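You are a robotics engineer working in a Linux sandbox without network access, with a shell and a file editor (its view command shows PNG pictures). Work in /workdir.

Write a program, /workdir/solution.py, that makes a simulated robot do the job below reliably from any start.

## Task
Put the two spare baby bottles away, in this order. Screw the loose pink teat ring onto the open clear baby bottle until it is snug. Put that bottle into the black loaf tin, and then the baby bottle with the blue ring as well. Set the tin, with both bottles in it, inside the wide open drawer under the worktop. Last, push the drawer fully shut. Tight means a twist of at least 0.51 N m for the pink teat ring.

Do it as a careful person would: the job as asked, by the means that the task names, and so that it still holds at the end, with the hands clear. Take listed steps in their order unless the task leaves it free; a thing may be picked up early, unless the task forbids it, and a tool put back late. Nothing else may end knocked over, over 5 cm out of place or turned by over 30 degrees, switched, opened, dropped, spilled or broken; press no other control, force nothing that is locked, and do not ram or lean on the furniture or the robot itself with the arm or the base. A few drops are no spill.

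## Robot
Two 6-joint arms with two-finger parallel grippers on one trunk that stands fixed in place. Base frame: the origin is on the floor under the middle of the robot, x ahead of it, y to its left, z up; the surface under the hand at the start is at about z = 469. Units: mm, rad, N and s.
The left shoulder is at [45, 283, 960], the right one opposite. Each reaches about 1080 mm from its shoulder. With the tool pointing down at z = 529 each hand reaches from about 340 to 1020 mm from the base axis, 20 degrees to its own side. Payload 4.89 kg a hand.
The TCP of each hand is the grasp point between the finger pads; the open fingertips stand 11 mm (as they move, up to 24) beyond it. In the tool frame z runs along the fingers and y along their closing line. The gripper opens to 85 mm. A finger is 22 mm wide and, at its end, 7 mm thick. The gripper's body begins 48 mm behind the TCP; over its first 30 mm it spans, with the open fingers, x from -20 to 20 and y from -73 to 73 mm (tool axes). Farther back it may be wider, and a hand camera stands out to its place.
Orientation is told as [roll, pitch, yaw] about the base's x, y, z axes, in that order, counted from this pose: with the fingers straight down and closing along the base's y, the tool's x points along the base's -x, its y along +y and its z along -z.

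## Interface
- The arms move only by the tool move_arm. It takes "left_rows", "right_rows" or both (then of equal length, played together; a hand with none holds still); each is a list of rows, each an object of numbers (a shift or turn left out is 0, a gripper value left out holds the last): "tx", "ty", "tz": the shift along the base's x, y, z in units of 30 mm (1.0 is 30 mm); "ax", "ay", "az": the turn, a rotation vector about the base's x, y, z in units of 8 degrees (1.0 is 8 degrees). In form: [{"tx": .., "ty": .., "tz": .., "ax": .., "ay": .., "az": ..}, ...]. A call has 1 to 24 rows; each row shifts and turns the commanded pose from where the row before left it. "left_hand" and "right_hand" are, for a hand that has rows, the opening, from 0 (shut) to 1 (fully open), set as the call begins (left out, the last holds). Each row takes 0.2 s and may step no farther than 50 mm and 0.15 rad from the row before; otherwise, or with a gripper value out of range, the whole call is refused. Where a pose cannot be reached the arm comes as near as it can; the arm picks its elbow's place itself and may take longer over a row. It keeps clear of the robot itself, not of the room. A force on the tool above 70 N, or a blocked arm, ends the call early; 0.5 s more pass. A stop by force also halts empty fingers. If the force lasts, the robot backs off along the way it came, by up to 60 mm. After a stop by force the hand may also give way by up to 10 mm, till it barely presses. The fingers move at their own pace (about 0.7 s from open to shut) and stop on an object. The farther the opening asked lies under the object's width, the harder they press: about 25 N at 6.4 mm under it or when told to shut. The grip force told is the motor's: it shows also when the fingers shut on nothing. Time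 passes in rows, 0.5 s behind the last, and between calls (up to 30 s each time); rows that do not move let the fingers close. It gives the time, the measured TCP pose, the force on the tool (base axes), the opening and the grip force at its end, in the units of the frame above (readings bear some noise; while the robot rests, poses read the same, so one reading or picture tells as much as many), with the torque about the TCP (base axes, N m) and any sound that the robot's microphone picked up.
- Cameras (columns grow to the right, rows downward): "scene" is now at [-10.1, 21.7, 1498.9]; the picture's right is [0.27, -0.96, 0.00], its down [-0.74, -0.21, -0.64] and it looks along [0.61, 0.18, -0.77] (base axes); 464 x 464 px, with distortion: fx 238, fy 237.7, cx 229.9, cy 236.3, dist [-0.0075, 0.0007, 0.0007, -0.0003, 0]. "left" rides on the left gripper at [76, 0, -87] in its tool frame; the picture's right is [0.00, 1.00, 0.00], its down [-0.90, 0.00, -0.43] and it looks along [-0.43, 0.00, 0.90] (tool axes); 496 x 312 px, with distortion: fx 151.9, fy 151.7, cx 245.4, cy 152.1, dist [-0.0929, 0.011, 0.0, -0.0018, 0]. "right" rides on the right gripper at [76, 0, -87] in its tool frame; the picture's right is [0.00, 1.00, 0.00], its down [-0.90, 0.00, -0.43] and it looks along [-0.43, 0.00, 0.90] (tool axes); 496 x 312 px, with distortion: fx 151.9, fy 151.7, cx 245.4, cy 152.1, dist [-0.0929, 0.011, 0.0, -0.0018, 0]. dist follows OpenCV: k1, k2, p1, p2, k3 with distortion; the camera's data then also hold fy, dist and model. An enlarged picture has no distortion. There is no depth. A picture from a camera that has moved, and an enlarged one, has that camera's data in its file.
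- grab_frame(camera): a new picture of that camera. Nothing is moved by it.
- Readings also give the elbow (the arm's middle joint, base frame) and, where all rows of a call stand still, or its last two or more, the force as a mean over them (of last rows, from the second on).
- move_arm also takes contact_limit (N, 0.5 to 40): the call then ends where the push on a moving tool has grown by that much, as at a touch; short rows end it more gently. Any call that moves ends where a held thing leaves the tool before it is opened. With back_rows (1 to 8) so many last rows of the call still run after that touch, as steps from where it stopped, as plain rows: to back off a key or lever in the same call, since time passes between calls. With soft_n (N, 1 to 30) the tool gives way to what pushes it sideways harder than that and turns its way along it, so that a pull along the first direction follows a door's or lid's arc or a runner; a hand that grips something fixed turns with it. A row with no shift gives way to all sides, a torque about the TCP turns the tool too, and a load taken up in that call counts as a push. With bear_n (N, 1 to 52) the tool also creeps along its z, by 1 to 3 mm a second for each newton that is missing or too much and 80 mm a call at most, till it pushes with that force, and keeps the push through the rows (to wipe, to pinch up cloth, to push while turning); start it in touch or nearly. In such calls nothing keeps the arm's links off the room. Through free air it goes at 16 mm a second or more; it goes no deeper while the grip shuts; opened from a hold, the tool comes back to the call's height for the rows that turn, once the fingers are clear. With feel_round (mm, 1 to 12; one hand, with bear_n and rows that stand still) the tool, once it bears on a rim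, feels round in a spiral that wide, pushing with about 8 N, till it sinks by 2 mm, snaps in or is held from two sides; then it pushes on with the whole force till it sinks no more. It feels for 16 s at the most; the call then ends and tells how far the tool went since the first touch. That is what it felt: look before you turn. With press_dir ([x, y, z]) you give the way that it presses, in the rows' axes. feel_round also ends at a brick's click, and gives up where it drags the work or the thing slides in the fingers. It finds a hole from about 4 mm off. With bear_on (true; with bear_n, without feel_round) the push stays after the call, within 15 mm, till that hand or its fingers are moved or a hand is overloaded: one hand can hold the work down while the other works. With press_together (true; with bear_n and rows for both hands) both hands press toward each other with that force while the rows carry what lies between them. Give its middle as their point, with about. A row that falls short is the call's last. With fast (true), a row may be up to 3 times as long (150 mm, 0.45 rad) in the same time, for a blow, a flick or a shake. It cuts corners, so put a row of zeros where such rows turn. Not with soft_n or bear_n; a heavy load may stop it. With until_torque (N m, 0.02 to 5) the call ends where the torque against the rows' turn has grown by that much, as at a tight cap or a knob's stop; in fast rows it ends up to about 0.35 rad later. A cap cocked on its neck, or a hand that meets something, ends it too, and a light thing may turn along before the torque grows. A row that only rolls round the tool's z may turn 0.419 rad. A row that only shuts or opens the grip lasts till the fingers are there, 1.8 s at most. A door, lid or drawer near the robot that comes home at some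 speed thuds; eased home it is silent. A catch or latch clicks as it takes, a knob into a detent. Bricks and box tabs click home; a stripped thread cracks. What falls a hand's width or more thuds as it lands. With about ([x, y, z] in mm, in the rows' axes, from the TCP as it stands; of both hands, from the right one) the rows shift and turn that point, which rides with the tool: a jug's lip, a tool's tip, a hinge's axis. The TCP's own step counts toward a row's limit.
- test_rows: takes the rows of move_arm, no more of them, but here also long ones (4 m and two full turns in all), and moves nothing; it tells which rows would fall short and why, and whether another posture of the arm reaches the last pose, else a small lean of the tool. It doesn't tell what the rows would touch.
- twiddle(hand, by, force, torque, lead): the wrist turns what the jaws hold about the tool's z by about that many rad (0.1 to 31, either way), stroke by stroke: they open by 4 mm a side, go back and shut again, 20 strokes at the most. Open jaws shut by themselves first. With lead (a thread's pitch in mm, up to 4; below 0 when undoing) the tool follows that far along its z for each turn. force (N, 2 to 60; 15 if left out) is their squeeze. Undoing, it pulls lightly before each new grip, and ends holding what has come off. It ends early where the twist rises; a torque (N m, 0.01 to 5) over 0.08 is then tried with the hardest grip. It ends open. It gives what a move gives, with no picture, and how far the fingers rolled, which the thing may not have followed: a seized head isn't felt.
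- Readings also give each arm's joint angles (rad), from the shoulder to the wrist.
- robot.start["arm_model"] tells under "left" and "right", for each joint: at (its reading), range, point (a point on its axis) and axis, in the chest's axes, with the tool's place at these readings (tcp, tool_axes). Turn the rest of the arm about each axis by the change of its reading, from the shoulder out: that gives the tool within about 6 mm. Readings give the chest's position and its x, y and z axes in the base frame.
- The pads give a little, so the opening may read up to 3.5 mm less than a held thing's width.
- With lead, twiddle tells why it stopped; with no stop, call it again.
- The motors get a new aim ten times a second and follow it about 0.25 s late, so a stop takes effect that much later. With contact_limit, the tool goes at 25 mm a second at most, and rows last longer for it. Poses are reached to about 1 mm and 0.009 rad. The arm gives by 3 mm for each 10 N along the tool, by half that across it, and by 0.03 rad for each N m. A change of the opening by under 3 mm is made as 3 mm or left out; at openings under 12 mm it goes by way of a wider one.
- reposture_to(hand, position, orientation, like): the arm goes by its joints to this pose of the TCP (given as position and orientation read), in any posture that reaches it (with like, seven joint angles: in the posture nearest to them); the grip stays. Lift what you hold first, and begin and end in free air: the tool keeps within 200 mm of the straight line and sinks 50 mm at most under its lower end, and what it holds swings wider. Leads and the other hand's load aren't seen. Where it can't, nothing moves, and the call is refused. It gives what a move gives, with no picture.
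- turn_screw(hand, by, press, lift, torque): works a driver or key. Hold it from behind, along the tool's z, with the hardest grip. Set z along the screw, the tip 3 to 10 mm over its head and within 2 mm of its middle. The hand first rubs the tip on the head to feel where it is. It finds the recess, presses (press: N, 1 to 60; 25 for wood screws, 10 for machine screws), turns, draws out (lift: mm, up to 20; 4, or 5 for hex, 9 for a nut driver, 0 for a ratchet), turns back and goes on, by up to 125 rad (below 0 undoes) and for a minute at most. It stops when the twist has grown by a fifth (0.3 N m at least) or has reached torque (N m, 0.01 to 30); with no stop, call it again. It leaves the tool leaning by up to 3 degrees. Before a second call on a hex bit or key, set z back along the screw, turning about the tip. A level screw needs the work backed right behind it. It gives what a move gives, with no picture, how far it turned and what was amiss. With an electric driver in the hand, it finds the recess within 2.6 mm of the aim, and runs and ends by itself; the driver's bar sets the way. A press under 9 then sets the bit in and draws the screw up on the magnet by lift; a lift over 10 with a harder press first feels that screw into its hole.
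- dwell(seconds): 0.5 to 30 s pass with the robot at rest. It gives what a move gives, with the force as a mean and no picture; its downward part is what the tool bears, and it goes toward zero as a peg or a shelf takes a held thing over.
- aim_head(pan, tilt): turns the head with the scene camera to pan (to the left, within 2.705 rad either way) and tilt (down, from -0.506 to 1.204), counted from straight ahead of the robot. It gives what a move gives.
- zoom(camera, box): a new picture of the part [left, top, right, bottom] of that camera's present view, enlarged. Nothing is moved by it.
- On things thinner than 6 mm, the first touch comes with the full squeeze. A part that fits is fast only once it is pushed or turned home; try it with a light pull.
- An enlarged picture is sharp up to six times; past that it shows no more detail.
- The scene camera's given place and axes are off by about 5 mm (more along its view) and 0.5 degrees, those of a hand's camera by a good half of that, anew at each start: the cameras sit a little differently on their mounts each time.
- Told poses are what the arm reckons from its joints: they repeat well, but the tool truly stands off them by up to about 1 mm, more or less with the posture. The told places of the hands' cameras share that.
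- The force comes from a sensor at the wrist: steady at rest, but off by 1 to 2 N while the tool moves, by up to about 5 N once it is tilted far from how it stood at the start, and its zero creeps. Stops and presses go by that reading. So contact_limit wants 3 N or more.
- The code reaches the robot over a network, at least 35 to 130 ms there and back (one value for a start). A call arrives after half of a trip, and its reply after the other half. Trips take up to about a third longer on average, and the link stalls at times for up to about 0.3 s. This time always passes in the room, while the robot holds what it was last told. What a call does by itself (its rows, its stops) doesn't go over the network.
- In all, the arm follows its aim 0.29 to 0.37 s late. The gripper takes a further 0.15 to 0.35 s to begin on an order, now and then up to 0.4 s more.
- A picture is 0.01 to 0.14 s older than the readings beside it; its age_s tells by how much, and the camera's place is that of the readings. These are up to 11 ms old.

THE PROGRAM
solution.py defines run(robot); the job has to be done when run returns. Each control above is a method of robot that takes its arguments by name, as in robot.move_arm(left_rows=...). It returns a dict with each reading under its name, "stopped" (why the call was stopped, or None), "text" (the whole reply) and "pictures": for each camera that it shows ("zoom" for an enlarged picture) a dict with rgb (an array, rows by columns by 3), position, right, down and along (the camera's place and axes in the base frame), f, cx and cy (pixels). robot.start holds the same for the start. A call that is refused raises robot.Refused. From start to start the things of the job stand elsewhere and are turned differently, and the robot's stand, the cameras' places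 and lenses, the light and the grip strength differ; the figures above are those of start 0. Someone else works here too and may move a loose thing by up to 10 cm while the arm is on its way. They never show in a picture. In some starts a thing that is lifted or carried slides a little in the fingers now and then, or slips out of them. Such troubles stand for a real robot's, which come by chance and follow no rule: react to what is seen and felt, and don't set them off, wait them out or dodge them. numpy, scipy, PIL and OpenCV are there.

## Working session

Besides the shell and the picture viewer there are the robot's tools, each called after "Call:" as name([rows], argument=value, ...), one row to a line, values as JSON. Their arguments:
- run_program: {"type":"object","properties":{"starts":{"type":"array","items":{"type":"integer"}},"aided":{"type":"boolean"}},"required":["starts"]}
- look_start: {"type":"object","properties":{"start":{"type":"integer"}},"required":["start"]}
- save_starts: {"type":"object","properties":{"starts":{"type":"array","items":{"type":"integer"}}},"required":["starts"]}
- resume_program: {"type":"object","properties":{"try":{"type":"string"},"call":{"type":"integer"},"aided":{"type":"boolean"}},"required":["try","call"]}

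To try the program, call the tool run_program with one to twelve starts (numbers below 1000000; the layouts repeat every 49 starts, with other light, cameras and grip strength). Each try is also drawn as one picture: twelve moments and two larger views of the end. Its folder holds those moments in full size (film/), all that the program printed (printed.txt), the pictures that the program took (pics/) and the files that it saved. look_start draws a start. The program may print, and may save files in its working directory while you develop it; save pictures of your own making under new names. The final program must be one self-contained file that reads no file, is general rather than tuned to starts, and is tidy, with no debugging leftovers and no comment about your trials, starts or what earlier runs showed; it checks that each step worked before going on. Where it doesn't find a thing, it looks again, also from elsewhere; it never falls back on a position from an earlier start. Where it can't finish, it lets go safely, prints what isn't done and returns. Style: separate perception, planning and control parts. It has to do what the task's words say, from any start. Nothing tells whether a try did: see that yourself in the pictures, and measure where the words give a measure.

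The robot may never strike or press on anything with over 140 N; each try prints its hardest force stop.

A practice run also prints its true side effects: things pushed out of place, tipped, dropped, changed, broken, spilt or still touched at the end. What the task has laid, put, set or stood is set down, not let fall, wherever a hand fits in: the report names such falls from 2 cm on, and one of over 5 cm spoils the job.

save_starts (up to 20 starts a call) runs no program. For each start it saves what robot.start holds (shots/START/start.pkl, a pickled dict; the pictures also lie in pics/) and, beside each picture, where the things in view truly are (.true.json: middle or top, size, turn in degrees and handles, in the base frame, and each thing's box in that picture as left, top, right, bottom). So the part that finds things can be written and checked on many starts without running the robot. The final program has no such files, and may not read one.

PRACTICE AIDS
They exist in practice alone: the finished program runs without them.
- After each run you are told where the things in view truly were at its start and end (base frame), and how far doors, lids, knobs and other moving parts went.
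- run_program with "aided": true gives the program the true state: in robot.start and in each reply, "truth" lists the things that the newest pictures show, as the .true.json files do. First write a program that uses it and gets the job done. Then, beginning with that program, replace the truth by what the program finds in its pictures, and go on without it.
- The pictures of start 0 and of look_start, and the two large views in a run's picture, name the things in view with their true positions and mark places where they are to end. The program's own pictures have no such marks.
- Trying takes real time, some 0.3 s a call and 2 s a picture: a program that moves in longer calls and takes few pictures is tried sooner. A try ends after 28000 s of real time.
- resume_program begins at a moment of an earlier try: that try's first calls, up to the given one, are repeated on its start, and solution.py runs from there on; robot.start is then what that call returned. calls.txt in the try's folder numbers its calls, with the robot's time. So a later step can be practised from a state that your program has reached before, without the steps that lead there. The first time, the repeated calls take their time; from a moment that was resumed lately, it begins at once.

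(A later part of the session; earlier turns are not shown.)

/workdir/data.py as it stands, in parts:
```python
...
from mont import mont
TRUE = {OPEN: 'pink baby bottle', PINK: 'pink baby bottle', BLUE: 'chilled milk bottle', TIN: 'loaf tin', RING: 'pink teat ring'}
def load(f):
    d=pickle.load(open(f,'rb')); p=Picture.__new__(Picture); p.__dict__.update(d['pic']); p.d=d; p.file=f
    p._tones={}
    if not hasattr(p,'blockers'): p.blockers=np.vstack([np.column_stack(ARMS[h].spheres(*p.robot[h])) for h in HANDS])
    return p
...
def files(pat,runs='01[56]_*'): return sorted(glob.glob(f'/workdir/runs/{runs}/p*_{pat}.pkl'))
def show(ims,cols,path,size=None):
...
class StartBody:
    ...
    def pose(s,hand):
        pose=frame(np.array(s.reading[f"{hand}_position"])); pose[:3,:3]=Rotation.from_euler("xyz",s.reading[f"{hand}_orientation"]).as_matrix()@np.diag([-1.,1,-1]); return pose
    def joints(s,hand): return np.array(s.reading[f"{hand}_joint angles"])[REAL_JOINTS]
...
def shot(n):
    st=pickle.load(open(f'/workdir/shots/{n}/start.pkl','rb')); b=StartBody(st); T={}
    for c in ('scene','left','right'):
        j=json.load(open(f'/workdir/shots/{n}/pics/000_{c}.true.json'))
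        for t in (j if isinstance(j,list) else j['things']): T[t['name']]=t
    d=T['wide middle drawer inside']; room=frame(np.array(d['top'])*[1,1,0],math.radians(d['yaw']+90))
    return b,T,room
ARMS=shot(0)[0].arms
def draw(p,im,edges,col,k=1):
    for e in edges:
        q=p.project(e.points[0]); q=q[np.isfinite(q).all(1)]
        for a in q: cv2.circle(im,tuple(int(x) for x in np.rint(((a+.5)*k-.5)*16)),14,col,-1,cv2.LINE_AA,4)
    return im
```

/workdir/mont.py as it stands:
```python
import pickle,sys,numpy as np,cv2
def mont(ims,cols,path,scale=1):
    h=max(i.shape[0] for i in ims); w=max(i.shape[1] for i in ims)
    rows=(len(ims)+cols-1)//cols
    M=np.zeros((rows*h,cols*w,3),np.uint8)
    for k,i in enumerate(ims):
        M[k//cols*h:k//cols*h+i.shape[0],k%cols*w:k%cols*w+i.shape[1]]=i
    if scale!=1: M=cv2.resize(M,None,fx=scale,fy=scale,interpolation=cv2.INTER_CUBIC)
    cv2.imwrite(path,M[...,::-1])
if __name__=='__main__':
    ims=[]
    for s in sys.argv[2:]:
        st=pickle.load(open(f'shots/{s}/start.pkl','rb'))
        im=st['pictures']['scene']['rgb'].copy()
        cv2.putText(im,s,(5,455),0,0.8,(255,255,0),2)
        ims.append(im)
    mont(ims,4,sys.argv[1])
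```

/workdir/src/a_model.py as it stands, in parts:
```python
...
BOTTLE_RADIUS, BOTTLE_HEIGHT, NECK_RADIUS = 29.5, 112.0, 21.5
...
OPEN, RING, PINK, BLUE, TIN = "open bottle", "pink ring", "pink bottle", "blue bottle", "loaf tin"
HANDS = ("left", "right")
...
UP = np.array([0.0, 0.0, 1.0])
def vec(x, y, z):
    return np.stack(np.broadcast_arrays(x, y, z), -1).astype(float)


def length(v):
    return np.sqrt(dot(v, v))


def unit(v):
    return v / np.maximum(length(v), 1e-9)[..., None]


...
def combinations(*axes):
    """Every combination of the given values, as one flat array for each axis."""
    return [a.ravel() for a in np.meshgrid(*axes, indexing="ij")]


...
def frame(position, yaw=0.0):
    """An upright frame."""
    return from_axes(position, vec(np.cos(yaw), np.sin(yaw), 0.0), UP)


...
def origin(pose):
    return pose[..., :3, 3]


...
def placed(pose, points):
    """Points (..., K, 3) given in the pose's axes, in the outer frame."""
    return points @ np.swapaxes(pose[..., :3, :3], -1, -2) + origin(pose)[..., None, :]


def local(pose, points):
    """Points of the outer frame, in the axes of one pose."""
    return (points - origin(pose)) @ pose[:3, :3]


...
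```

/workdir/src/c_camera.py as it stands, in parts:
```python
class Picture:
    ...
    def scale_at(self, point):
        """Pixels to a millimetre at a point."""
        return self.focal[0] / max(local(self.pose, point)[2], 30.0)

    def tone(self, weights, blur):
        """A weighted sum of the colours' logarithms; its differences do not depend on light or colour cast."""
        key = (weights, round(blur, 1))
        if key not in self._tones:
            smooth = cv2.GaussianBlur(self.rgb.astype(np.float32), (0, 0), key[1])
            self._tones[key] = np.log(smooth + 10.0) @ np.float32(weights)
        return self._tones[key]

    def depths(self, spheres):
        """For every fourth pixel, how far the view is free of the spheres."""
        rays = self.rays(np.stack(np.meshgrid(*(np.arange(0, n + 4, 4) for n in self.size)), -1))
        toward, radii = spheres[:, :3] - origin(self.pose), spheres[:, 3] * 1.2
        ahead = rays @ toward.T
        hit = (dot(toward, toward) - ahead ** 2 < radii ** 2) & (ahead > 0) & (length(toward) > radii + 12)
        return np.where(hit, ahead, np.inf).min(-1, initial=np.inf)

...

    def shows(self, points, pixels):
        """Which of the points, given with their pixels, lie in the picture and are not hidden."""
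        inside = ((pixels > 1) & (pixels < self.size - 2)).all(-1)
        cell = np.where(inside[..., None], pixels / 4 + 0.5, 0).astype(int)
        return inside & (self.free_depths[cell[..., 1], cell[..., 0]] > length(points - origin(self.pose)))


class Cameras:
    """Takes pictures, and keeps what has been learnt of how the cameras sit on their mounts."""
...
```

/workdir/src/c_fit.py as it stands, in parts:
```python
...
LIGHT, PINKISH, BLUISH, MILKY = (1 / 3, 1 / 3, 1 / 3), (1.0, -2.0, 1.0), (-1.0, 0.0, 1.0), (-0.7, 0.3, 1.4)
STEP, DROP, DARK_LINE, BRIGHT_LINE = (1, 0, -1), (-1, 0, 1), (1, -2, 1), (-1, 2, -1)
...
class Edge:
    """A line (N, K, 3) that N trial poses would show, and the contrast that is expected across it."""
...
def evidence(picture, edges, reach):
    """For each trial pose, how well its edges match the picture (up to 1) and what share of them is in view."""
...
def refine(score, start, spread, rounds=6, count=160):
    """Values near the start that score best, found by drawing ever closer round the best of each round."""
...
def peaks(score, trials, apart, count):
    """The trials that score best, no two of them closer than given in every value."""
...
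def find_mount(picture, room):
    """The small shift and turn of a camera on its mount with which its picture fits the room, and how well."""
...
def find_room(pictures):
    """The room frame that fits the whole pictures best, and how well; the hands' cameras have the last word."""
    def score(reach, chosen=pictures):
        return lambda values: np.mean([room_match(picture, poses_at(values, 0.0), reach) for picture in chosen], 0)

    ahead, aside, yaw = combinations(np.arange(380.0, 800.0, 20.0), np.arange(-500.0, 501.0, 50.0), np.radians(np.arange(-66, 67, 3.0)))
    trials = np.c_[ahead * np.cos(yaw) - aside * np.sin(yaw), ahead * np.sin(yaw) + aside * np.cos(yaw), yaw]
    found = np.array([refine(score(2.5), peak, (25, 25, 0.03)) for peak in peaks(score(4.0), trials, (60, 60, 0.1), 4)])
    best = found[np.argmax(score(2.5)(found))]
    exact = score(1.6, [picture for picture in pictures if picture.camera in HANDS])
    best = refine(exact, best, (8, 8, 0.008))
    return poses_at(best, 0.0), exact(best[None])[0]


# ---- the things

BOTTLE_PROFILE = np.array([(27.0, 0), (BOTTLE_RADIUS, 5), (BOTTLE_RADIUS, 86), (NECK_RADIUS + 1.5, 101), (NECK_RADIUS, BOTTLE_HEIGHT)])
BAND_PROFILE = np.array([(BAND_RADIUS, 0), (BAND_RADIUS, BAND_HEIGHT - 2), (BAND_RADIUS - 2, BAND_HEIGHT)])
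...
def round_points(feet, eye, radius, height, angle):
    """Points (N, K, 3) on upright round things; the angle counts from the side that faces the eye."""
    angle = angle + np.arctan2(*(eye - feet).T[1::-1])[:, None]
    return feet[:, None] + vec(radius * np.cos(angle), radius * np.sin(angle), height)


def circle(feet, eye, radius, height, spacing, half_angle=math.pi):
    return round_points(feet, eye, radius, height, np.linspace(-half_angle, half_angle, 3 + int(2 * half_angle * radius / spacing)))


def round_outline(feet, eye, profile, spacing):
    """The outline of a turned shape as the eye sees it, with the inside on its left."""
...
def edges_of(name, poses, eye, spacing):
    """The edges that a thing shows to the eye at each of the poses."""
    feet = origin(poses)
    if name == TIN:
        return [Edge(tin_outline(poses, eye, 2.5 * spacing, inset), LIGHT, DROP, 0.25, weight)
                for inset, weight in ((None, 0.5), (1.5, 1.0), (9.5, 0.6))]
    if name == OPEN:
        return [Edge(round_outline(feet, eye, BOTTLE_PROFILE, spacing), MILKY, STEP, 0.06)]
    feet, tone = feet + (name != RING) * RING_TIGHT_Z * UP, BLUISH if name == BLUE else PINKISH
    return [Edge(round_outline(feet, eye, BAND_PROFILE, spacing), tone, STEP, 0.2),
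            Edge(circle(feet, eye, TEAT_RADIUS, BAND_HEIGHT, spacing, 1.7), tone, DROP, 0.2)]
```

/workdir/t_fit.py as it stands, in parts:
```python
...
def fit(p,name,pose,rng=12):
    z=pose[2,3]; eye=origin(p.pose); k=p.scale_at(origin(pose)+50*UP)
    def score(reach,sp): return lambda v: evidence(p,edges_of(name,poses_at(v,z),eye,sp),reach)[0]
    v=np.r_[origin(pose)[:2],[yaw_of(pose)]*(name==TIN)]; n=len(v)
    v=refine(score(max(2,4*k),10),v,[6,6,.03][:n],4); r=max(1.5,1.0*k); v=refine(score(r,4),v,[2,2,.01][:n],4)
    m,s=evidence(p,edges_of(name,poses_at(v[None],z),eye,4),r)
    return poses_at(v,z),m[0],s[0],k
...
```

```bash
cd /workdir; python3 - <<'E'
s=open('/workdir/src/c_fit.py').read()
s=s.replace('''# ---- the things
''','''# ---- the fingers

PAD_CORNERS = np.array([(-11, 43, -28.2), (-11, 43, 8.4), (11, 43, 8.4), (11, 48.8, 8.4), (11, 48.8, -28.2), (11, 43, -28.2), (11, 43, 8.4)])


def find_hand_mount(picture, tool):
    """The shift of a hand's camera on its mount with which the open finger pads fit its picture."""
    picture = picture.unblocked()
    line = np.vstack([np.linspace(a, b, 2 + int(length(a - b) / 3), endpoint=False) for a, b in zip(PAD_CORNERS, PAD_CORNERS[1:])])

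    def score(reach):
        return lambda shifts: evidence(picture, [Edge(placed(tool @ frame(-shifts), line * [1, side, 1]), LIGHT, STEP, 0.2, either_way=True)
                                                 for side in (1, -1)], reach)[0]

    shift = refine(score(1.0), refine(score(2.0), np.zeros(3), (3, 3, 3), 4), (1, 1, 1), 4)
    return frame(picture.told[:3, :3].T @ tool[:3, :3] @ shift)


# ---- the things
''')
s=s.replace("MILKY, STEP, 0.06)]","MILKY, STEP, 0.06, either_way=spacing < 5)]").replace("[(27.0, 0), (BOTTLE_RADIUS, 5), (BOTTLE_RADIUS, 86),","[(26.2, 0), (28.7, 5), (28.7, 86),")
open('/workdir/src/c_fit.py','w').write(s)
s=open('/workdir/src/c_camera.py').read()
s=s.replace('''    def shows(self''','''    def unblocked(self):
        """The same picture with nothing taken as hidden."""
        twin = copy.copy(self)
        twin.free_depths = self.depths(self.blockers[:0])
        return twin

    def shows(self''')
open('/workdir/src/c_camera.py','w').write(s)
s=open('/workdir/data.py').read()
s=s.replace("    return p\ndef true","""    if cal and 'mounts' not in d: p.pose=p.told@mounts_of(os.path.dirname(f))[p.camera]
    return p
@functools.cache
def mounts_of(run):
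    c=run+'/mounts.pkl'
    if os.path.exists(c): return pickle.load(open(c,'rb'))
    P={p.camera:p for p in (load(f,False) for f in sorted(glob.glob(run+'/p*_first.pkl')))}; M={}
    for h in HANDS:
        tool=P[h].told@np.linalg.inv(IN_TOOL); M[h]=find_hand_mount(P[h],tool); P[h].pose=P[h].told@M[h]
    room=find_room(list(P.values()))[0]; M['scene']=find_mount(P['scene'],room)[0]; M['room']=room
    pickle.dump(M,open(c,'wb')); return M
def true""").replace("def load(f):","def load(f,cal=True):")
s+="IN_TOOL=Cameras(shot(0)[0]).in_tool['left']\n"
open('/workdir/data.py','w').write(s)
E
python3 -c "
from data import *
for n in (0,1,5): print(Cameras(shot(n)[0]).in_tool['left'].round(3)[:3].ravel())
for r in sorted(glob.glob('runs/01[56]_*')): m=mounts_of('/workdir/'+r); print(r,origin(m['left']).round(1),origin(m['right']).round(1),origin(m['scene']).round(1))
"
export OMP_NUM_THREADS=1; python3 t_fit.py openbottle pinkring pinkbottle > o1 & python3 t_fit.py bluebottle loaftin > o2; wait; cat o1 o2
```

```text
[  0.     -0.902  -0.432  77.      1.      0.      0.     -0.4    -0.
  -0.432   0.902 -87.3  ]
[ 0.00e+00 -9.03e-01 -4.29e-01  7.62e+01  1.00e+00 -0.00e+00  1.00e-03
 -7.00e-01 -1.00e-03 -4.29e-01  9.03e-01 -8.71e+01]
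[ 1.0000e-03 -9.0300e-01 -4.3100e-01  7.6474e+01  1.0000e+00  1.0000e-03
  0.0000e+00  6.7400e-01  0.0000e+00 -4.3100e-01  9.0300e-01 -8.7046e+01]
runs/015_start0 [1.9 0.4 1.9] [ 0.5 -1.1  2.6] [ 0.6 -4.7 11.4]
runs/015_start7 [-1.   1.1 -2.5] [ 1.1  0.5 -1.2] [-1.6 -3.  10.1]
runs/016_start50 [-0.5  3.5  5. ] [ 1.6  2.5 -0.2] [ 5.  -0.   2.4]
runs/016_start54 [ 1.2  2.3 -3.6] [1.  1.7 5.3] [ 5.2 -4.3 11. ]
runs/016_start61 [-0.3  1.7 -1. ] [3.2 2.8 0.7] [ 1.  -2.6  1.4]
runs/016_start66 [0.2 3.5 3.9] [ 0.8  1.8 -3.7] [ 1.6 -5.  10.9]
runs/016_start67 [-1.8  2.7  1. ] [ 1.4  4.1 -4.2] [ 4.8 -4.2 12.6]
runs/016_start70 [0.2 2.4 2.8] [-2.5  2.3  2.9] [ 4.3 -2.6 11.2]
runs/016_start71 [ 0.1 -0.3  0.1] [-0.2  2.2  8.9] [-6.  -1.9  0.4]
runs/016_start72 [ 1.1  3.8 -1.1] [-2.1  1.6 -0.4] [ 2.6 -7.6 11.2]
runs/016_start81 [-1.7  0.4 -1. ] [-0.2 -0.2  5.4] [ 4.7 -3.9  1.9]
runs/016_start84 [-2.  4.  0.] [0.3 3.1 0.6] [ 1.5 -1.3 10.1]
runs/016_start89 [-0.7  0.6  0.8] [ 2.   3.  -1.4] [ 4.6 -1.   3.9]
runs/016_start94 [1.1 5.2 5.9] [0.8 1.4 1.7] [ 2.3 -0.3 -2.9]
015_start0/p009_inspect_openbottle.pkl [ 1.3  -9.31  0.    0.51  1.    0.51  1.51]
015_start0/p011_inspect_openbottle.pkl [ -2.26 -13.93   0.     0.47   1.     0.47   1.49]
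015_start0/p014_inspect_openbottle.pkl [  3.99 -15.07   0.     0.57   1.     0.57   1.5 ]
016_start50/p008_inspect_openbottle.pkl [ 0.34 -9.88  0.    0.53  1.    0.53  1.88]
016_start50/p009_inspect_openbottle.pkl [-1.72 -7.93  0.    0.54  1.    0.54  1.52]
016_start50/p012_inspect_openbottle.pkl [  2.97 -12.04   0.     0.46   1.     0.46   1.54]
016_start50/p015_inspect_openbottle.pkl [  1.82 -10.68   0.     0.55   1.     0.55   1.47]
016_start54/p009_inspect_openbottle.pkl [ 12.47 -18.78   0.     0.36   0.8    0.45   2.06]
016_start54/p017_inspect_openbottle.pkl [  1.64 -16.35   0.     0.52   1.     0.52   1.79]
016_start54/p018_inspect_openbottle.pkl [  2.79 -16.11   0.     0.61   1.     0.61   1.45]
016_start54/p025_inspect_openbottle.pkl [ 0.62 -8.23  0.    0.53  1.    0.53  1.79]
016_start54/p026_inspect_openbottle.pkl [  4.23 -19.28   0.     0.58   1.     0.58   1.43]
016_start54/p031_inspect_openbottle.pkl [ 0.8  -9.51  0.    0.49  1.    0.49  1.83]
016_start54/p032_inspect_openbottle.pkl [  4.47 -10.51   0.     0.52   1.     0.52   1.47]
016_start54/p035_inspect_openbottle.pkl [ 0.36 -9.9   0.    0.53  1.    0.53  1.47]
016_start54/p037_inspect_openbottle.pkl [  0.77 -11.21   0.     0.52   1.     0.52   1.78]
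016_start54/p038_inspect_openbottle.pkl [  3.08 -15.97   0.     0.61   1.     0.61   1.44]
016_start66/p012_inspect_openbottle.pkl [  0.23 -10.92   0.     0.48   1.     0.48   1.48]
016_start66/p014_inspect_openbottle.pkl [ 0.9  -8.02  0.    0.54  1.    0.54  1.82]
016_start66/p015_inspect_openbottle.pkl [ -1.33 -12.59   0.     0.57   1.     0.57   1.51]
016_start67/p015_inspect_openbottle.pkl [  3.62 -11.84   0.     0.47   1.     0.47   1.54]
016_start67/p018_inspect_openbottle.pkl [ -1.07 -12.79   0.     0.52   1.     0.52   1.49]
016_start70/p012_inspect_openbottle.pkl [  3.83 -19.65   0.     0.52   1.     0.52   1.51]
016_start70/p018_inspect_openbottle.pkl [  2.73 -10.06   0.     0.55   1.     0.55   1.49]
016_start71/p009_inspect_openbottle.pkl [ 5.96 -7.08  0.    0.39  0.7   0.55  2.67]
016_start72/p009_inspect_openbottle.pkl [  2.21 -13.63   0.     0.53   1.     0.53   1.48]
016_start72/p012_inspect_openbottle.pkl [  2.93 -20.2    0.     0.45   1.     0.45   1.48]
016_start72/p014_inspect_openbottle.pkl [ 0.05 -8.91  0.    0.52  1.    0.52  1.8 ]
016_start72/p015_inspect_openbottle.pkl [ -2.76 -14.78   0.     0.52   1.     0.52   1.48]
016_start81/p012_inspect_openbottle.pkl [  2.38 -10.3    0.     0.53   1.     0.53   1.54]
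016_start81/p015_inspect_openbottle.pkl [-1.29 -9.02  0.    0.59  1.    0.59  1.48]
016_start84/p015_inspect_openbottle.pkl [  3.58 -10.44   0.     0.59   1.     0.59   1.48]
016_start89/p008_inspect_openbottle.pkl [-0.6  -8.02  0.    0.51  1.    0.51  1.86]
016_start89/p009_inspect_openbottle.pkl [-2.07 -9.48  0.    0.55  1.    0.55  1.5 ]
016_start89/p012_inspect_openbottle.pkl [ -2.37 -10.93   0.     0.5    1.     0.5    1.51]
016_start89/p014_inspect_openbottle.pkl [ -0.68 -11.9    0.     0.45   1.     0.45   1.8 ]
016_start89/p015_inspect_openbottle.pkl [ -3.87 -15.03   0.     0.52   1.     0.52   1.49]
016_start94/p008_inspect_openbottle.pkl [  0.09 -10.58   0.     0.54   1.     0.54   1.82]
open bottle 84 0.06 s
 mean [ 0.81 -7.46  0.    0.55  0.99  0.56  1.66] 
 sd [2.26 5.1  0.   0.06 0.05 0.06 0.23] 
 min [ -3.87 -20.2    0.     0.36   0.7    0.45   1.34] 
 max [12.47  0.81  0.    0.71  1.    0.71  2.68]
pink ring 31 0.06 s
 mean [ 0.2  -1.26  0.    0.63  1.    0.63  2.95] 
 sd [1.08 0.94 0.   0.02 0.   0.02 0.3 ] 
 min [-2.57 -3.18  0.    0.6   1.    0.6   2.59] 
 max [1.81 0.65 0.   0.66 1.   0.66 3.79]
pink bottle 58 0.06 s
 mean [ 0.21 -1.47  0.    0.51  1.    0.51  1.37] 
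 sd [0.6  0.94 0.   0.05 0.   0.05 0.21] 
 min [-1.4  -3.03  0.    0.44  1.    0.44  1.14] 
 max [1.32 1.36 0.   0.64 1.   0.64 1.97]
blue bottle 42 0.06 s
 mean [ 0.16 -2.18  0.    0.56  1.    0.56  1.29] 
 sd [0.81 1.44 0.   0.03 0.   0.03 0.1 ] 
 min [-1.75 -6.02  0.    0.49  1.    0.49  1.16] 
 max [2.32 0.15 0.   0.63 1.   0.63 1.54]
015_start7/p017_inspect_loaftin.pkl [ -0.44 -11.28  -0.68   0.32   1.     0.32   1.19]
015_start7/p018_inspect_loaftin.pkl [ 5.01 -7.61 -0.66  0.3   0.95  0.32  1.14]
015_start7/p020_inspect_loaftin.pkl [-0.3  -7.17 -0.24  0.28  0.97  0.29  1.13]
015_start7/p025_inspect_loaftin.pkl [ 5.18 -6.54  0.31  0.32  0.97  0.33  1.16]
015_start7/p031_inspect_loaftin.pkl [-0.1  -8.43  0.17  0.31  1.    0.31  0.92]
016_start50/p034_inspect_loaftin.pkl [-1.75 -7.28 -0.16  0.29  0.99  0.3   1.08]
016_start54/p050_inspect_loaftin.pkl [-10.36  -3.26  -0.03   0.25   0.64   0.39   1.25]
016_start61/p043_inspect_loaftin.pkl [ 3.   -8.3  -0.76  0.3   0.84  0.36  0.74]
016_start67/p037_inspect_loaftin.pkl [ 2.84 -6.86 -0.02  0.18  0.73  0.25  1.04]
016_start71/p043_inspect_loaftin.pkl [ 3.29 -1.75  0.02  0.16  0.67  0.24  1.11]
016_start81/p027_inspect_loaftin.pkl [-4.19 -4.54  0.79  0.12  0.63  0.2   1.2 ]
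016_start81/p034_inspect_loaftin.pkl [ 0.33 -8.3  -0.05  0.33  1.    0.33  1.13]
016_start84/p025_inspect_loaftin.pkl [ 8.5  -0.32 -0.59  0.38  0.91  0.42  1.14]
016_start84/p028_inspect_loaftin.pkl [ 8.9  -0.76 -0.55  0.43  0.92  0.47  1.06]
016_start84/p040_inspect_loaftin.pkl [ 8.12 -5.86 -0.48  0.35  1.    0.35  0.95]
016_start84/p044_inspect_loaftin.pkl [-0.08 -0.02 -1.65  0.27  0.92  0.3   0.73]
loaf tin 88 0.13 s
 mean [-0.06 -1.37 -0.08  0.34  0.87  0.39  0.92] 
 sd [3.37 2.66 0.59 0.07 0.11 0.06 0.21] 
 min [-10.36 -11.28  -2.55   0.12   0.5    0.2    0.7 ] 
 max [8.9  1.46 1.84 0.51 1.   0.53 1.51]
```

```bash
cd /workdir; python3 - <<'E'
s=open('/workdir/data.py').read()
s=s.replace("tool=P[h].told@np.linalg.inv(IN_TOOL);","tool=ARMS[h].pose(P[h].robot[h][0]);")
open('/workdir/data.py','w').write(s)
s=open('/workdir/src/c_fit.py').read()
s=s.replace("PAD_CORNERS = np.array([(-11, 43, -28.2), (-11, 43, 8.4), (11, 43, 8.4), (11, 48.8, 8.4), (11, 48.8, -28.2), (11, 43, -28.2), (11, 43, 8.4)])",
"PAD_CORNERS = np.array([(-10, 43, -28.2), (-10, 43, 8.4), (12, 43, 8.4), (12, 48.8, 8.4), (12, 48.8, -28.2), (12, 43, -28.2), (12, 43, 8.4)])")
open('/workdir/src/c_fit.py','w').write(s)
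s=open('t_fit.py').read()
s=s.replace("v=refine(score(max(2,4*k),10),v,[6,6,.03][:n],4);","v=refine(score(max(2,4*k),10),v,[6,6,.03][:n],4); v=refine(score(max(1.5,1.5*k),4),v,[7,7,.02][:n],4,250);")
open('t_fit.py','w').write(s)
E
rm runs/*/mounts.pkl; python3 -c "
from data import *
for n in (0,1,5): b=shot(n)[0]; print([(origin(b.arms[h].pose(b.joints(h)))-origin(b.pose(h))).round(2) for h in HANDS])
print(np.mean([[origin(mounts_of('/workdir/'+r)[h]) for h in HANDS] for r in sorted(glob.glob('runs/01[56]_*'))],0))
"
export OMP_NUM_THREADS=1; python3 t_fit.py openbottle pinkring pinkbottle > o1 & python3 t_fit.py bluebottle loaftin > o2; wait; cat o1 o2
```

```text
[array([-0.28,  0.55,  0.13]), array([-0.13,  0.02,  0.52])]
[array([-0.07,  0.11,  0.41]), array([-0.01,  0.31,  0.08])]
[array([ 0.43,  0.2 , -0.61]), array([ 0.01, -0.35,  0.17])]
[[-0.77847728  0.8234152   0.05804551]
 [-0.01498474  0.68063937 -0.53124355]]
016_start50/p008_inspect_openbottle.pkl [-0.5  -9.26  0.    0.53  1.    0.53  1.87]
016_start54/p018_inspect_openbottle.pkl [ 3.22 -8.49  0.    0.61  1.    0.61  1.43]
016_start54/p038_inspect_openbottle.pkl [ 2.45 -9.33  0.    0.63  1.    0.63  1.43]
016_start70/p009_inspect_openbottle.pkl [  4.88 -13.27   0.     0.43   0.74   0.58   2.66]
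016_start72/p009_inspect_openbottle.pkl [ 1.77 -9.56  0.    0.54  1.    0.54  1.46]
016_start94/p012_inspect_openbottle.pkl [-1.66 -8.15  0.    0.58  1.    0.58  1.53]
open bottle 84 0.09 s
 mean [ 0.09 -1.3   0.    0.58  0.99  0.59  1.65] 
 sd [1.34 3.58 0.   0.07 0.05 0.06 0.22] 
 min [ -3.86 -13.27   0.     0.4    0.68   0.44   1.33] 
 max [4.88 3.66 0.   0.71 1.   0.71 2.66]
pink ring 31 0.09 s
 mean [-0.33  0.08  0.    0.63  1.    0.63  2.93] 
 sd [0.99 0.92 0.   0.02 0.   0.02 0.3 ] 
 min [-2.89 -2.23  0.    0.59  1.    0.59  2.58] 
 max [1.25 1.78 0.   0.66 1.   0.66 3.79]
pink bottle 58 0.08 s
 mean [-0.24  0.67  0.    0.51  1.    0.51  1.36] 
 sd [0.7  1.39 0.   0.05 0.   0.05 0.21] 
 min [-1.68 -1.73  0.    0.43  1.    0.43  1.13] 
 max [1.03 5.48 0.   0.64 1.   0.64 1.96]
blue bottle 42 0.08 s
 mean [-0.4   0.24  0.    0.56  1.    0.56  1.28] 
 sd [0.76 1.02 0.   0.04 0.   0.04 0.1 ] 
 min [-2.06 -1.71  0.    0.49  1.    0.49  1.15] 
 max [1.57 2.81 0.   0.63 1.   0.63 1.53]
loaf tin 88 0.22 s
 mean [-0.26  1.44  0.01  0.34  0.87  0.4   0.91] 
 sd [2.68 1.75 0.58 0.06 0.11 0.05 0.21] 
 min [-7.46 -6.14 -1.28  0.21  0.5   0.3   0.69] 
 max [7.54 3.81 3.16 0.54 1.   0.54 1.49]
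```

```bash
cd /workdir; cat > t_neck.py <<'E'
from data import *
PS=[(p,true(p,OPEN)) for p in map(load,files('sight'))]
print([round(p.scale_at(origin(T)+112*UP),1) for p,T in PS][:6])
dx,dy=combinations(np.arange(-2.4,2.5,.4),np.arange(-2.4,2.5,.4)); off=vec(dx,dy,0)
np.set_printoptions(linewidth=200,precision=0,suppress=True)
rs=np.arange(18.5,24.1,.5); print('   ',rs*10)
for label,pat,either,reach in (('line',BRIGHT_LINE,False,3.5),('step',STEP,False,2.),('drop',DROP,False,2.)):
  print(label)
  for z in (100,104,108,110,112,114):
    print(z,100*np.array([np.mean([evidence(p,[Edge(circle(origin(T)+off,origin(p.pose),r,z,2.5),LIGHT,pat,.05,1,either)],reach)[0].max() for p,T in PS[::2]]) for r in rs]))
E
OMP_NUM_THREADS=1 python3 t_neck.py
```

```text
[np.float64(5.0), np.float64(4.9), np.float64(4.7), np.float64(4.8), np.float64(5.0), np.float64(4.9)]
    [185. 190. 195. 200. 205. 210. 215. 220. 225. 230. 235. 240.]
line
100 [20. 20. 21. 22. 22. 24. 23. 25. 20. 20. 19. 16.]
104 [20. 20. 20. 19. 20. 21. 18. 16. 16. 16. 14. 13.]
108 [16. 17. 16. 17. 19. 19. 20. 22. 26. 19. 15. 13.]
110 [17. 16. 16. 18. 19. 20. 23. 31. 28. 20. 16. 14.]
112 [15. 15. 17. 19. 19. 22. 28. 35. 25. 21. 17. 14.]
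114 [13. 14. 18. 20. 21. 24. 34. 28. 24. 21. 16. 15.]
step
100 [ 8. 11. 14. 13. 13. 11. 13. 17. 18. 16. 16. 17.]
104 [13. 14. 12. 13. 11. 13. 15. 14. 13. 13. 14. 14.]
108 [12. 12. 12. 10. 12. 13. 14. 14. 17. 24. 20. 17.]
110 [10. 11. 11. 11. 14. 15. 15. 16. 25. 26. 21. 18.]
112 [ 9. 10. 11. 13. 16. 16. 17. 20. 30. 24. 20. 18.]
114 [ 9. 10. 12. 15. 16. 16. 17. 28. 26. 22. 19. 17.]
drop
100 [24. 27. 28. 29. 28. 28. 26. 23. 21. 16. 13. 12.]
104 [26. 25. 24. 24. 22. 19. 19. 17. 15. 14. 13. 11.]
108 [21. 22. 23. 23. 22. 22. 23. 20. 16. 12. 12. 11.]
110 [21. 22. 22. 22. 22. 24. 26. 21. 15. 14. 12. 11.]
112 [20. 22. 22. 22. 23. 26. 27. 19. 18. 15. 13. 12.]
114 [18. 21. 21. 23. 25. 27. 20. 20. 18. 15. 14. 12.]
```

```bash
cd /workdir; cat > t_neck.py <<'E'
from data import *
PS=[(p,true(p,OPEN)) for p in map(load,files('sight'))]
PROF=np.array([(26.2,0),(28.7,5),(28.7,86),(22.5,101),(22.5,112)])
def run(label,mk):
    E=[];S=[]
    for p,T in PS:
        eye=origin(p.pose); k=p.scale_at(origin(T)+112*UP)
        sc=lambda reach,sp: (lambda v: evidence(p,mk(vec(v[:,0],v[:,1],910),eye,sp),reach*k)[0])
        dx,dy=combinations(np.arange(-12,12.1,.8),np.arange(-12,12.1,.8)); tr=np.c_[dx,dy]+origin(T)[:2]+[3.1,-2.3]
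        v=peaks(sc(1.,3),tr,(3,3),1)[0]; v=refine(sc(.7,1.5),v,(.7,.7),4,80)
        E.append(v-origin(T)[:2]); S.append(sc(.7,1.5)(v[None])[0])
    E=np.array(E); M=(E[::2]+E[1::2])/2
    print(label,'single rms %.2f max %.2f'%(np.sqrt((E**2).sum(1).mean()),length(E).max()),'pair',length(M).round(1),'score',np.min(S).round(2),np.mean(S).round(2),flush=True)
run('line',lambda f,e,s:[Edge(circle(f,e,22,112,s),LIGHT,BRIGHT_LINE,.05)])
run('sil',lambda f,e,s:[Edge(round_outline(f,e,PROF,s),MILKY,STEP,.06,1,True)])
run('line+sil',lambda f,e,s:[Edge(circle(f,e,22,112,s),LIGHT,BRIGHT_LINE,.05,2),Edge(round_outline(f,e,PROF,s),MILKY,STEP,.06,1,True)])
run('line+sil2',lambda f,e,s:[Edge(circle(f,e,22,112,s),LIGHT,BRIGHT_LINE,.05,2),Edge(round_outline(f,e,np.r_[[(28.7,70)],PROF[2:]],s),MILKY,STEP,.06,1,True)])
E
OMP_NUM_THREADS=1 python3 t_neck.py
```

```text
line single rms 3.50 max 10.60 pair [1.3 1.4 5.3 1.8 1.6 1.8 0.1 5.  1.  4.3 0.5 5.3 0.2 1.3 0.8 0.2] score 0.23 0.34
sil single rms 6.69 max 14.48 pair [4.1 4.  4.8 6.7 2.6 7.7 1.6 2.  3.5 3.4 1.2 3.9 7.9 0.3 1.1 7.4] score 0.31 0.37
line+sil single rms 3.92 max 13.60 pair [1.3 1.4 5.4 1.8 1.6 7.8 0.1 4.9 1.  1.  0.5 5.3 0.2 1.3 0.8 0.3] score 0.26 0.33
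line+sil2 single rms 2.86 max 10.62 pair [1.3 1.4 5.4 1.8 1.7 4.  0.1 0.2 1.  1.1 0.5 5.3 0.2 1.3 0.8 0.3] score 0.29 0.38
```

```bash
cd /workdir; cat > t_v1.py <<'E'
from data import *
PS=[(p,true(p,OPEN)) for p in map(load,files('sight'))]
print(PS[0][0].d['truth']['pink baby bottle'])
ims=[]
for i in (4,5,6,7,14,15,22,23):
    p,T=PS[i]; eye=origin(p.pose); k=5
    sc=lambda v: evidence(p,[Edge(circle(vec(v[:,0],v[:,1],910),eye,22,112,3),LIGHT,BRIGHT_LINE,.05)],k)[0]
    dx,dy=combinations(np.arange(-12,12.1,.8),np.arange(-12,12.1,.8)); tr=np.c_[dx,dy]+origin(T)[:2]+[3.1,-2.3]
    v=peaks(sc,tr,(3,3),1)[0]; t=p.tone(LIGHT,.6); m=np.median(t[120:300,150:350]); im=np.dstack([np.clip(128+(t-m)*350,0,255).astype(np.uint8)]*3)
    draw(p,im,[Edge(circle(origin(T)[None],eye,22,112,8),0,0,0)],(0,255,0)); draw(p,im,[Edge(circle(np.r_[v,910][None],eye,22,112,8),0,0,0)],(255,0,0)); ims.append(im[:,60:436]); print(p.file[14:],(v-origin(T)[:2]).round(1),p.d['truth']['pink baby bottle']['tilt'])
show(ims,4,'a.png')
E
python3 t_v1.py
```

```text
{'name': 'pink baby bottle', 'centre': [822.0, 131.0, 966.0], 'size': [60.0, 60.0, 112.0], 'yaw': -136.0, 'tilt': 0, 'foot_top_z': [910.0, 1022.0]}
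016_start50/p016_sight.pkl [1.5 5.7] 0
016_start50/p017_sight.pkl [-0.1  4.9] 0
016_start54/p019_sight.pkl [-1.7 -0.7] 0
016_start54/p020_sight.pkl [-1.7  0.1] 0
016_start66/p016_sight.pkl [ 0.7 -0.7] 0
016_start66/p017_sight.pkl [ 0.7 -8.7] 0
016_start72/p016_sight.pkl [0.7 0.1] 0
016_start72/p017_sight.pkl [  0.7 -10.3] 0
```

View /workdir/view/a.png

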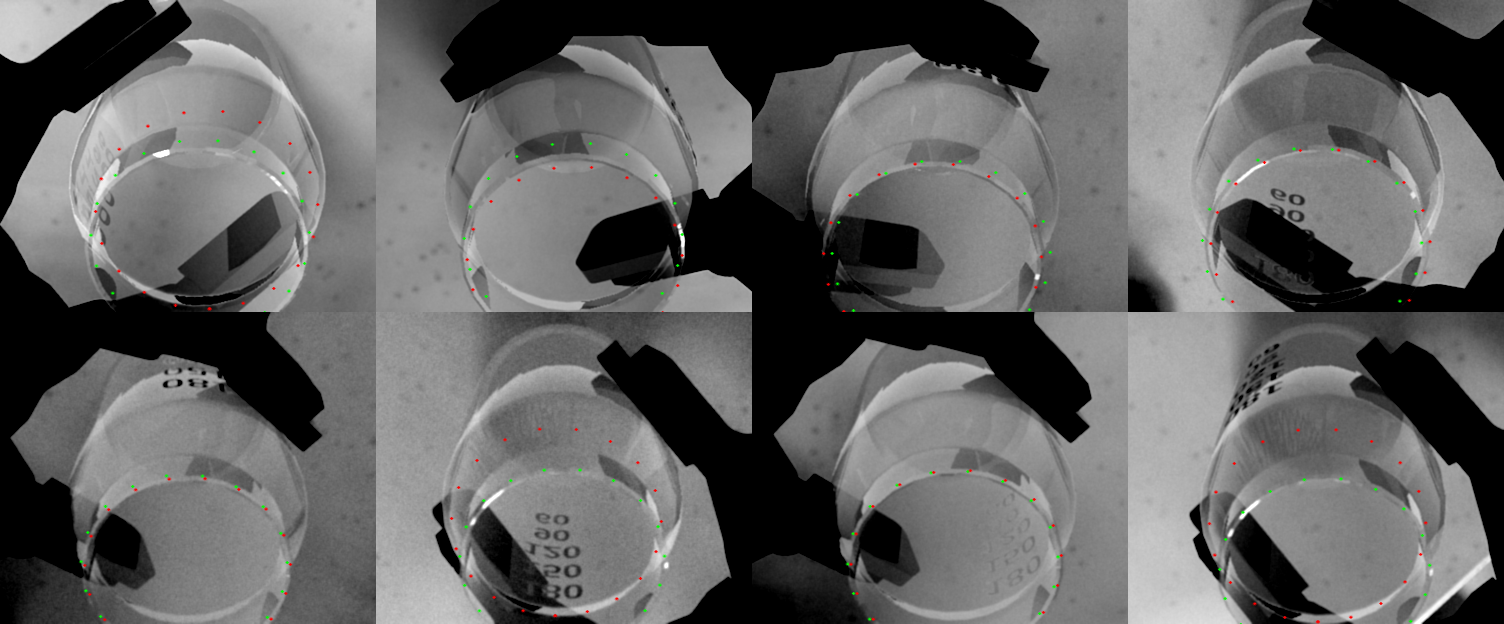

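```bash
cd /workdir; cat > t_neck2.py <<'E'
from data import *
PS=[(p,true(p,OPEN)) for p in map(load,files('sight'))]
PROF=np.array([(28.7,70),(28.7,86),(22.5,101),(22.5,112)])
mk=lambda f,e,s:[Edge(circle(f,e,22,112,s),LIGHT,BRIGHT_LINE,.05,2),Edge(round_outline(f,e,PROF,s),MILKY,STEP,.06,1,True)]
F=[]
for p,T in PS:
    eye=origin(p.pose); sc=lambda v: evidence(p,mk(vec(v[:,0],v[:,1],910),eye,1.5),3.5)[0]
    dx,dy=combinations(np.arange(-3,3.1,.3),np.arange(-3,3.1,.3)); F.append(np.r_[peaks(sc,np.c_[dx,dy]+origin(T)[:2],(3,3),1)[0],910])
r,z=combinations(np.arange(18,30.1,.5),np.arange(78,115,1.))
for half,angs in (('near',np.linspace(-1.1,1.1,20)),('side',np.linspace(1.2,2.0,8)),('far',np.linspace(2.1,4.2,20))):
  for label,pat,reach in (('line',BRIGHT_LINE,3.5),('dark',DARK_LINE,3.5),('step',STEP,2.),('drop',DROP,2.)):
    m=0;s=0
    for (p,T),f in zip(PS,F):
        a,b=evidence(p,[Edge(round_points(np.tile(f,(len(r),1)),origin(p.pose),r[:,None],z[:,None],angs),LIGHT,pat,.05)],reach); m=m+a; s=s+b
    v=m/np.maximum(s,8); best=peaks(lambda t:v[t[:,2].astype(int)],np.c_[r,z,np.arange(len(r))],(3,7,1e9),3)
    print(half,label,[(float(b[0]),float(b[1]),round(float(v[int(b[2])]),2)) for b in best])
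E
OMP_NUM_THREADS=1 python3 t_neck2.py; cat > t_v1.py <<'E'
from data import *
fs=files('held_pinkring'); print(len(fs))
show([load(f).rgb for f in fs[:8]],4,'a.png',330)
E
python3 t_v1.py
```

```text
near line [(22.0, 112.0, 0.48), (30.0, 78.0, 0.21), (19.5, 105.0, 0.18)]
near dark [(21.0, 112.0, 0.29), (24.0, 114.0, 0.16), (21.0, 105.0, 0.15)]
near step [(22.5, 112.0, 0.37), (28.5, 83.0, 0.21), (20.5, 105.0, 0.18)]
near drop [(21.5, 112.0, 0.42), (18.5, 105.0, 0.18), (19.0, 89.0, 0.17)]
side line [(22.0, 112.0, 0.55), (27.5, 87.0, 0.35), (26.5, 94.0, 0.29)]
side dark [(23.0, 112.0, 0.33), (20.0, 101.0, 0.24), (28.5, 94.0, 0.23)]
side step [(22.5, 112.0, 0.53), (28.0, 92.0, 0.47), (26.0, 100.0, 0.35)]
side drop [(20.5, 102.0, 0.39), (21.5, 112.0, 0.26), (21.5, 95.0, 0.23)]
far line [(25.5, 105.0, 0.33), (22.5, 111.0, 0.21), (25.5, 90.0, 0.18)]
far dark [(21.5, 101.0, 0.19), (24.5, 96.0, 0.17), (25.0, 88.0, 0.17)]
far step [(27.0, 103.0, 0.28), (22.0, 99.0, 0.23), (18.5, 105.0, 0.22)]
far drop [(24.5, 105.0, 0.27), (25.5, 88.0, 0.25), (28.5, 83.0, 0.22)]
12
```

View /workdir/view/a.png

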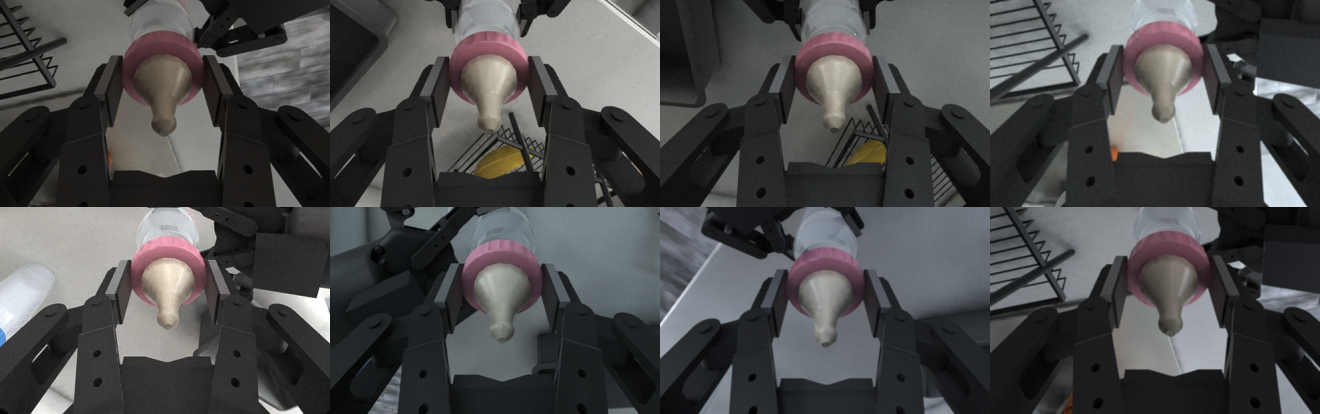

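```bash
cd /workdir; cat > t_neck.py <<'E'
from data import *
PS=[(p,true(p,OPEN)) for p in map(load,files('sight'))]
def run(label,mk,pen=.004):
    E=[];S=[];B=[]
    for (a,T),(b,_) in zip(PS[::2],PS[1::2]):
        def sc(reach,sp):
            def f(v):
                tot=0
                for p in (a,b):
                    side=unit(p.pose[:3,0]*[1,1,0]); bias=v[:,2:3]*side+v[:,3:4]*np.cross(UP,side) if v.shape[1]>2 else 0
                    tot=tot+evidence(p,mk(vec(v[:,0],v[:,1],910)+bias,origin(p.pose),sp),reach*5)[0]/2
                return tot-pen*(v[:,2:]**2).sum(1)
            return f
        dx,dy=combinations(np.arange(-12,12.1,1),np.arange(-12,12.1,1)); tr=np.c_[dx,dy]+origin(T)[:2]+[3.1,-2.3]
        V=np.array([refine(sc(1.,2.5),np.r_[v,0,0],(1.2,1.2,1.2,1.2),5,200) for v in peaks(sc(1.6,3),tr,(3,3),3)])
        v=refine(sc(.7,1.5),V[np.argmax(sc(.7,1.5)(V))],(.4,)*4,4,120)
        E.append(v[:2]-origin(T)[:2]); S.append(sc(.7,1.5)(v[None])[0]); B.append(v[2:])
    E=np.array(E)
    print(label,'pair',length(E).round(1),'bias',length(np.array(B)).round(1),'score',np.min(S).round(2),np.mean(S).round(2),flush=True)
P1=np.array([(28.7,70),(28.7,86),(22.5,101),(22.5,112)]); P2=np.array([(29,70),(29,88),(22.5,103),(22.5,112)])
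run('line',lambda f,e,s:[Edge(circle(f,e,22,112,s),LIGHT,BRIGHT_LINE,.05)])
for P in (P1,P2): run('line+sil2',lambda f,e,s:[Edge(circle(f,e,22,112,s),LIGHT,BRIGHT_LINE,.05,2),Edge(round_outline(f,e,P,s),MILKY,STEP,.06,1,True)])
PB=np.array([(26.2,0),(28.7,5),(28.7,86),(22.5,101),(22.5,112)])
run('full',lambda f,e,s:[Edge(circle(f,e,22,112,s),LIGHT,BRIGHT_LINE,.05,2),Edge(round_outline(f,e,PB,s),MILKY,STEP,.06,1,True)])
E
OMP_NUM_THREADS=1 python3 t_neck.py
cat > t_held.py <<'E'
from data import *
for f in files('held_pinkring'):
    p=load(f).unblocked(); T=p.d['things'][RING]; eye=origin(p.pose); k=p.scale_at(origin(T)+10*UP); t=p.d['truth']['pink teat ring']
    sc=lambda reach,sp: lambda v: evidence(p,edges_of(RING,frame(v),eye,sp),reach*k)[0]
    v=refine(sc(1.,2),refine(sc(3,4),origin(T),(3,3,5),6,250),(1,1,1),5,200); tool=ARMS[p.camera].pose(p.robot[p.camera][0])
    print(f[14:28],local(tool,v).round(1),local(tool,np.r_[t['centre'][:2],t['foot_top_z'][0]]).round(1),t['tilt'],sc(1,2)(v[None]).round(2))
E
python3 t_held.py
```

```text
line pair [1.3 1.4 5.4 1.8 1.6 1.8 0.1 0.2 1.  1.  0.5 0.3 0.2 1.3 0.7 0.2] bias [1.4 0.6 1.3 0.5 0.6 0.6 0.3 0.9 1.  0.7 1.1 0.5 0.8 0.9 1.1 0.1] score 0.24 0.33
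line+sil2 pair [1.3 1.4 2.7 1.8 1.7 1.8 0.1 0.2 1.  1.  0.5 0.3 0.1 1.3 0.8 0.2] bias [1.4 0.6 0.4 0.4 0.6 0.5 0.3 0.8 1.  0.7 1.2 0.5 0.8 0.9 1.2 0.2] score 0.33 0.38
line+sil2 pair [1.3 1.4 5.4 1.8 1.6 1.8 0.1 0.2 1.  1.  0.5 0.3 0.2 1.3 0.8 0.2] bias [1.3 0.6 1.3 0.4 0.6 0.5 0.3 0.8 1.  0.7 1.1 0.5 0.8 0.9 1.1 0.2] score 0.33 0.39
full pair [1.3 1.4 2.7 1.8 1.6 1.8 0.1 0.2 0.9 1.  0.5 0.3 0.2 1.3 0.7 0.2] bias [1.4 0.6 0.4 0.5 0.7 0.5 0.3 0.9 1.  0.7 1.1 0.5 0.8 0.9 1.1 0.2] score 0.28 0.33
016_start50/p0 [-2.  -0.  20.7] [-0.5  0.1 23.2] 0 [0.53]
016_start54/p0 [ 0.1  0.2 22.9] [-0.1  1.3 23.4] 0 [0.53]
016_start61/p0 [-0.8  0.6 23. ] [-0.4  1.1 23.4] 0 [0.54]
016_start66/p0 [-0.6  0.2 22.3] [-0.3 -0.2 23.2] 0 [0.51]
016_start67/p0 [ 1.3  1.1 21.9] [ 1.   0.5 24.1] 0 [0.56]
016_start70/p0 [ 0.8 -0.8 22.5] [-0.6 -0.6 24.2] 0 [0.55]
016_start71/p0 [-1.  -0.4 24.6] [-0.4  0.1 24.1] 0 [0.52]
016_start72/p0 [ 0.4 -0.1 22.7] [ 0.3 -0.  23.5] 0 [0.52]
016_start81/p0 [-0.3  1.  20.8] [-0.6  1.2 22.2] 0 [0.52]
016_start84/p0 [-0.   0.7 23.9] [-0.1  1.5 23.8] 0 [0.56]
016_start89/p0 [ 0.2  0.  21.9] [-0.1 -0.6 22.8] 0 [0.54]
016_start94/p0 [ 2.1  0.4 20.6] [ 1.1  0.5 23.3] 0 [0.54]
```

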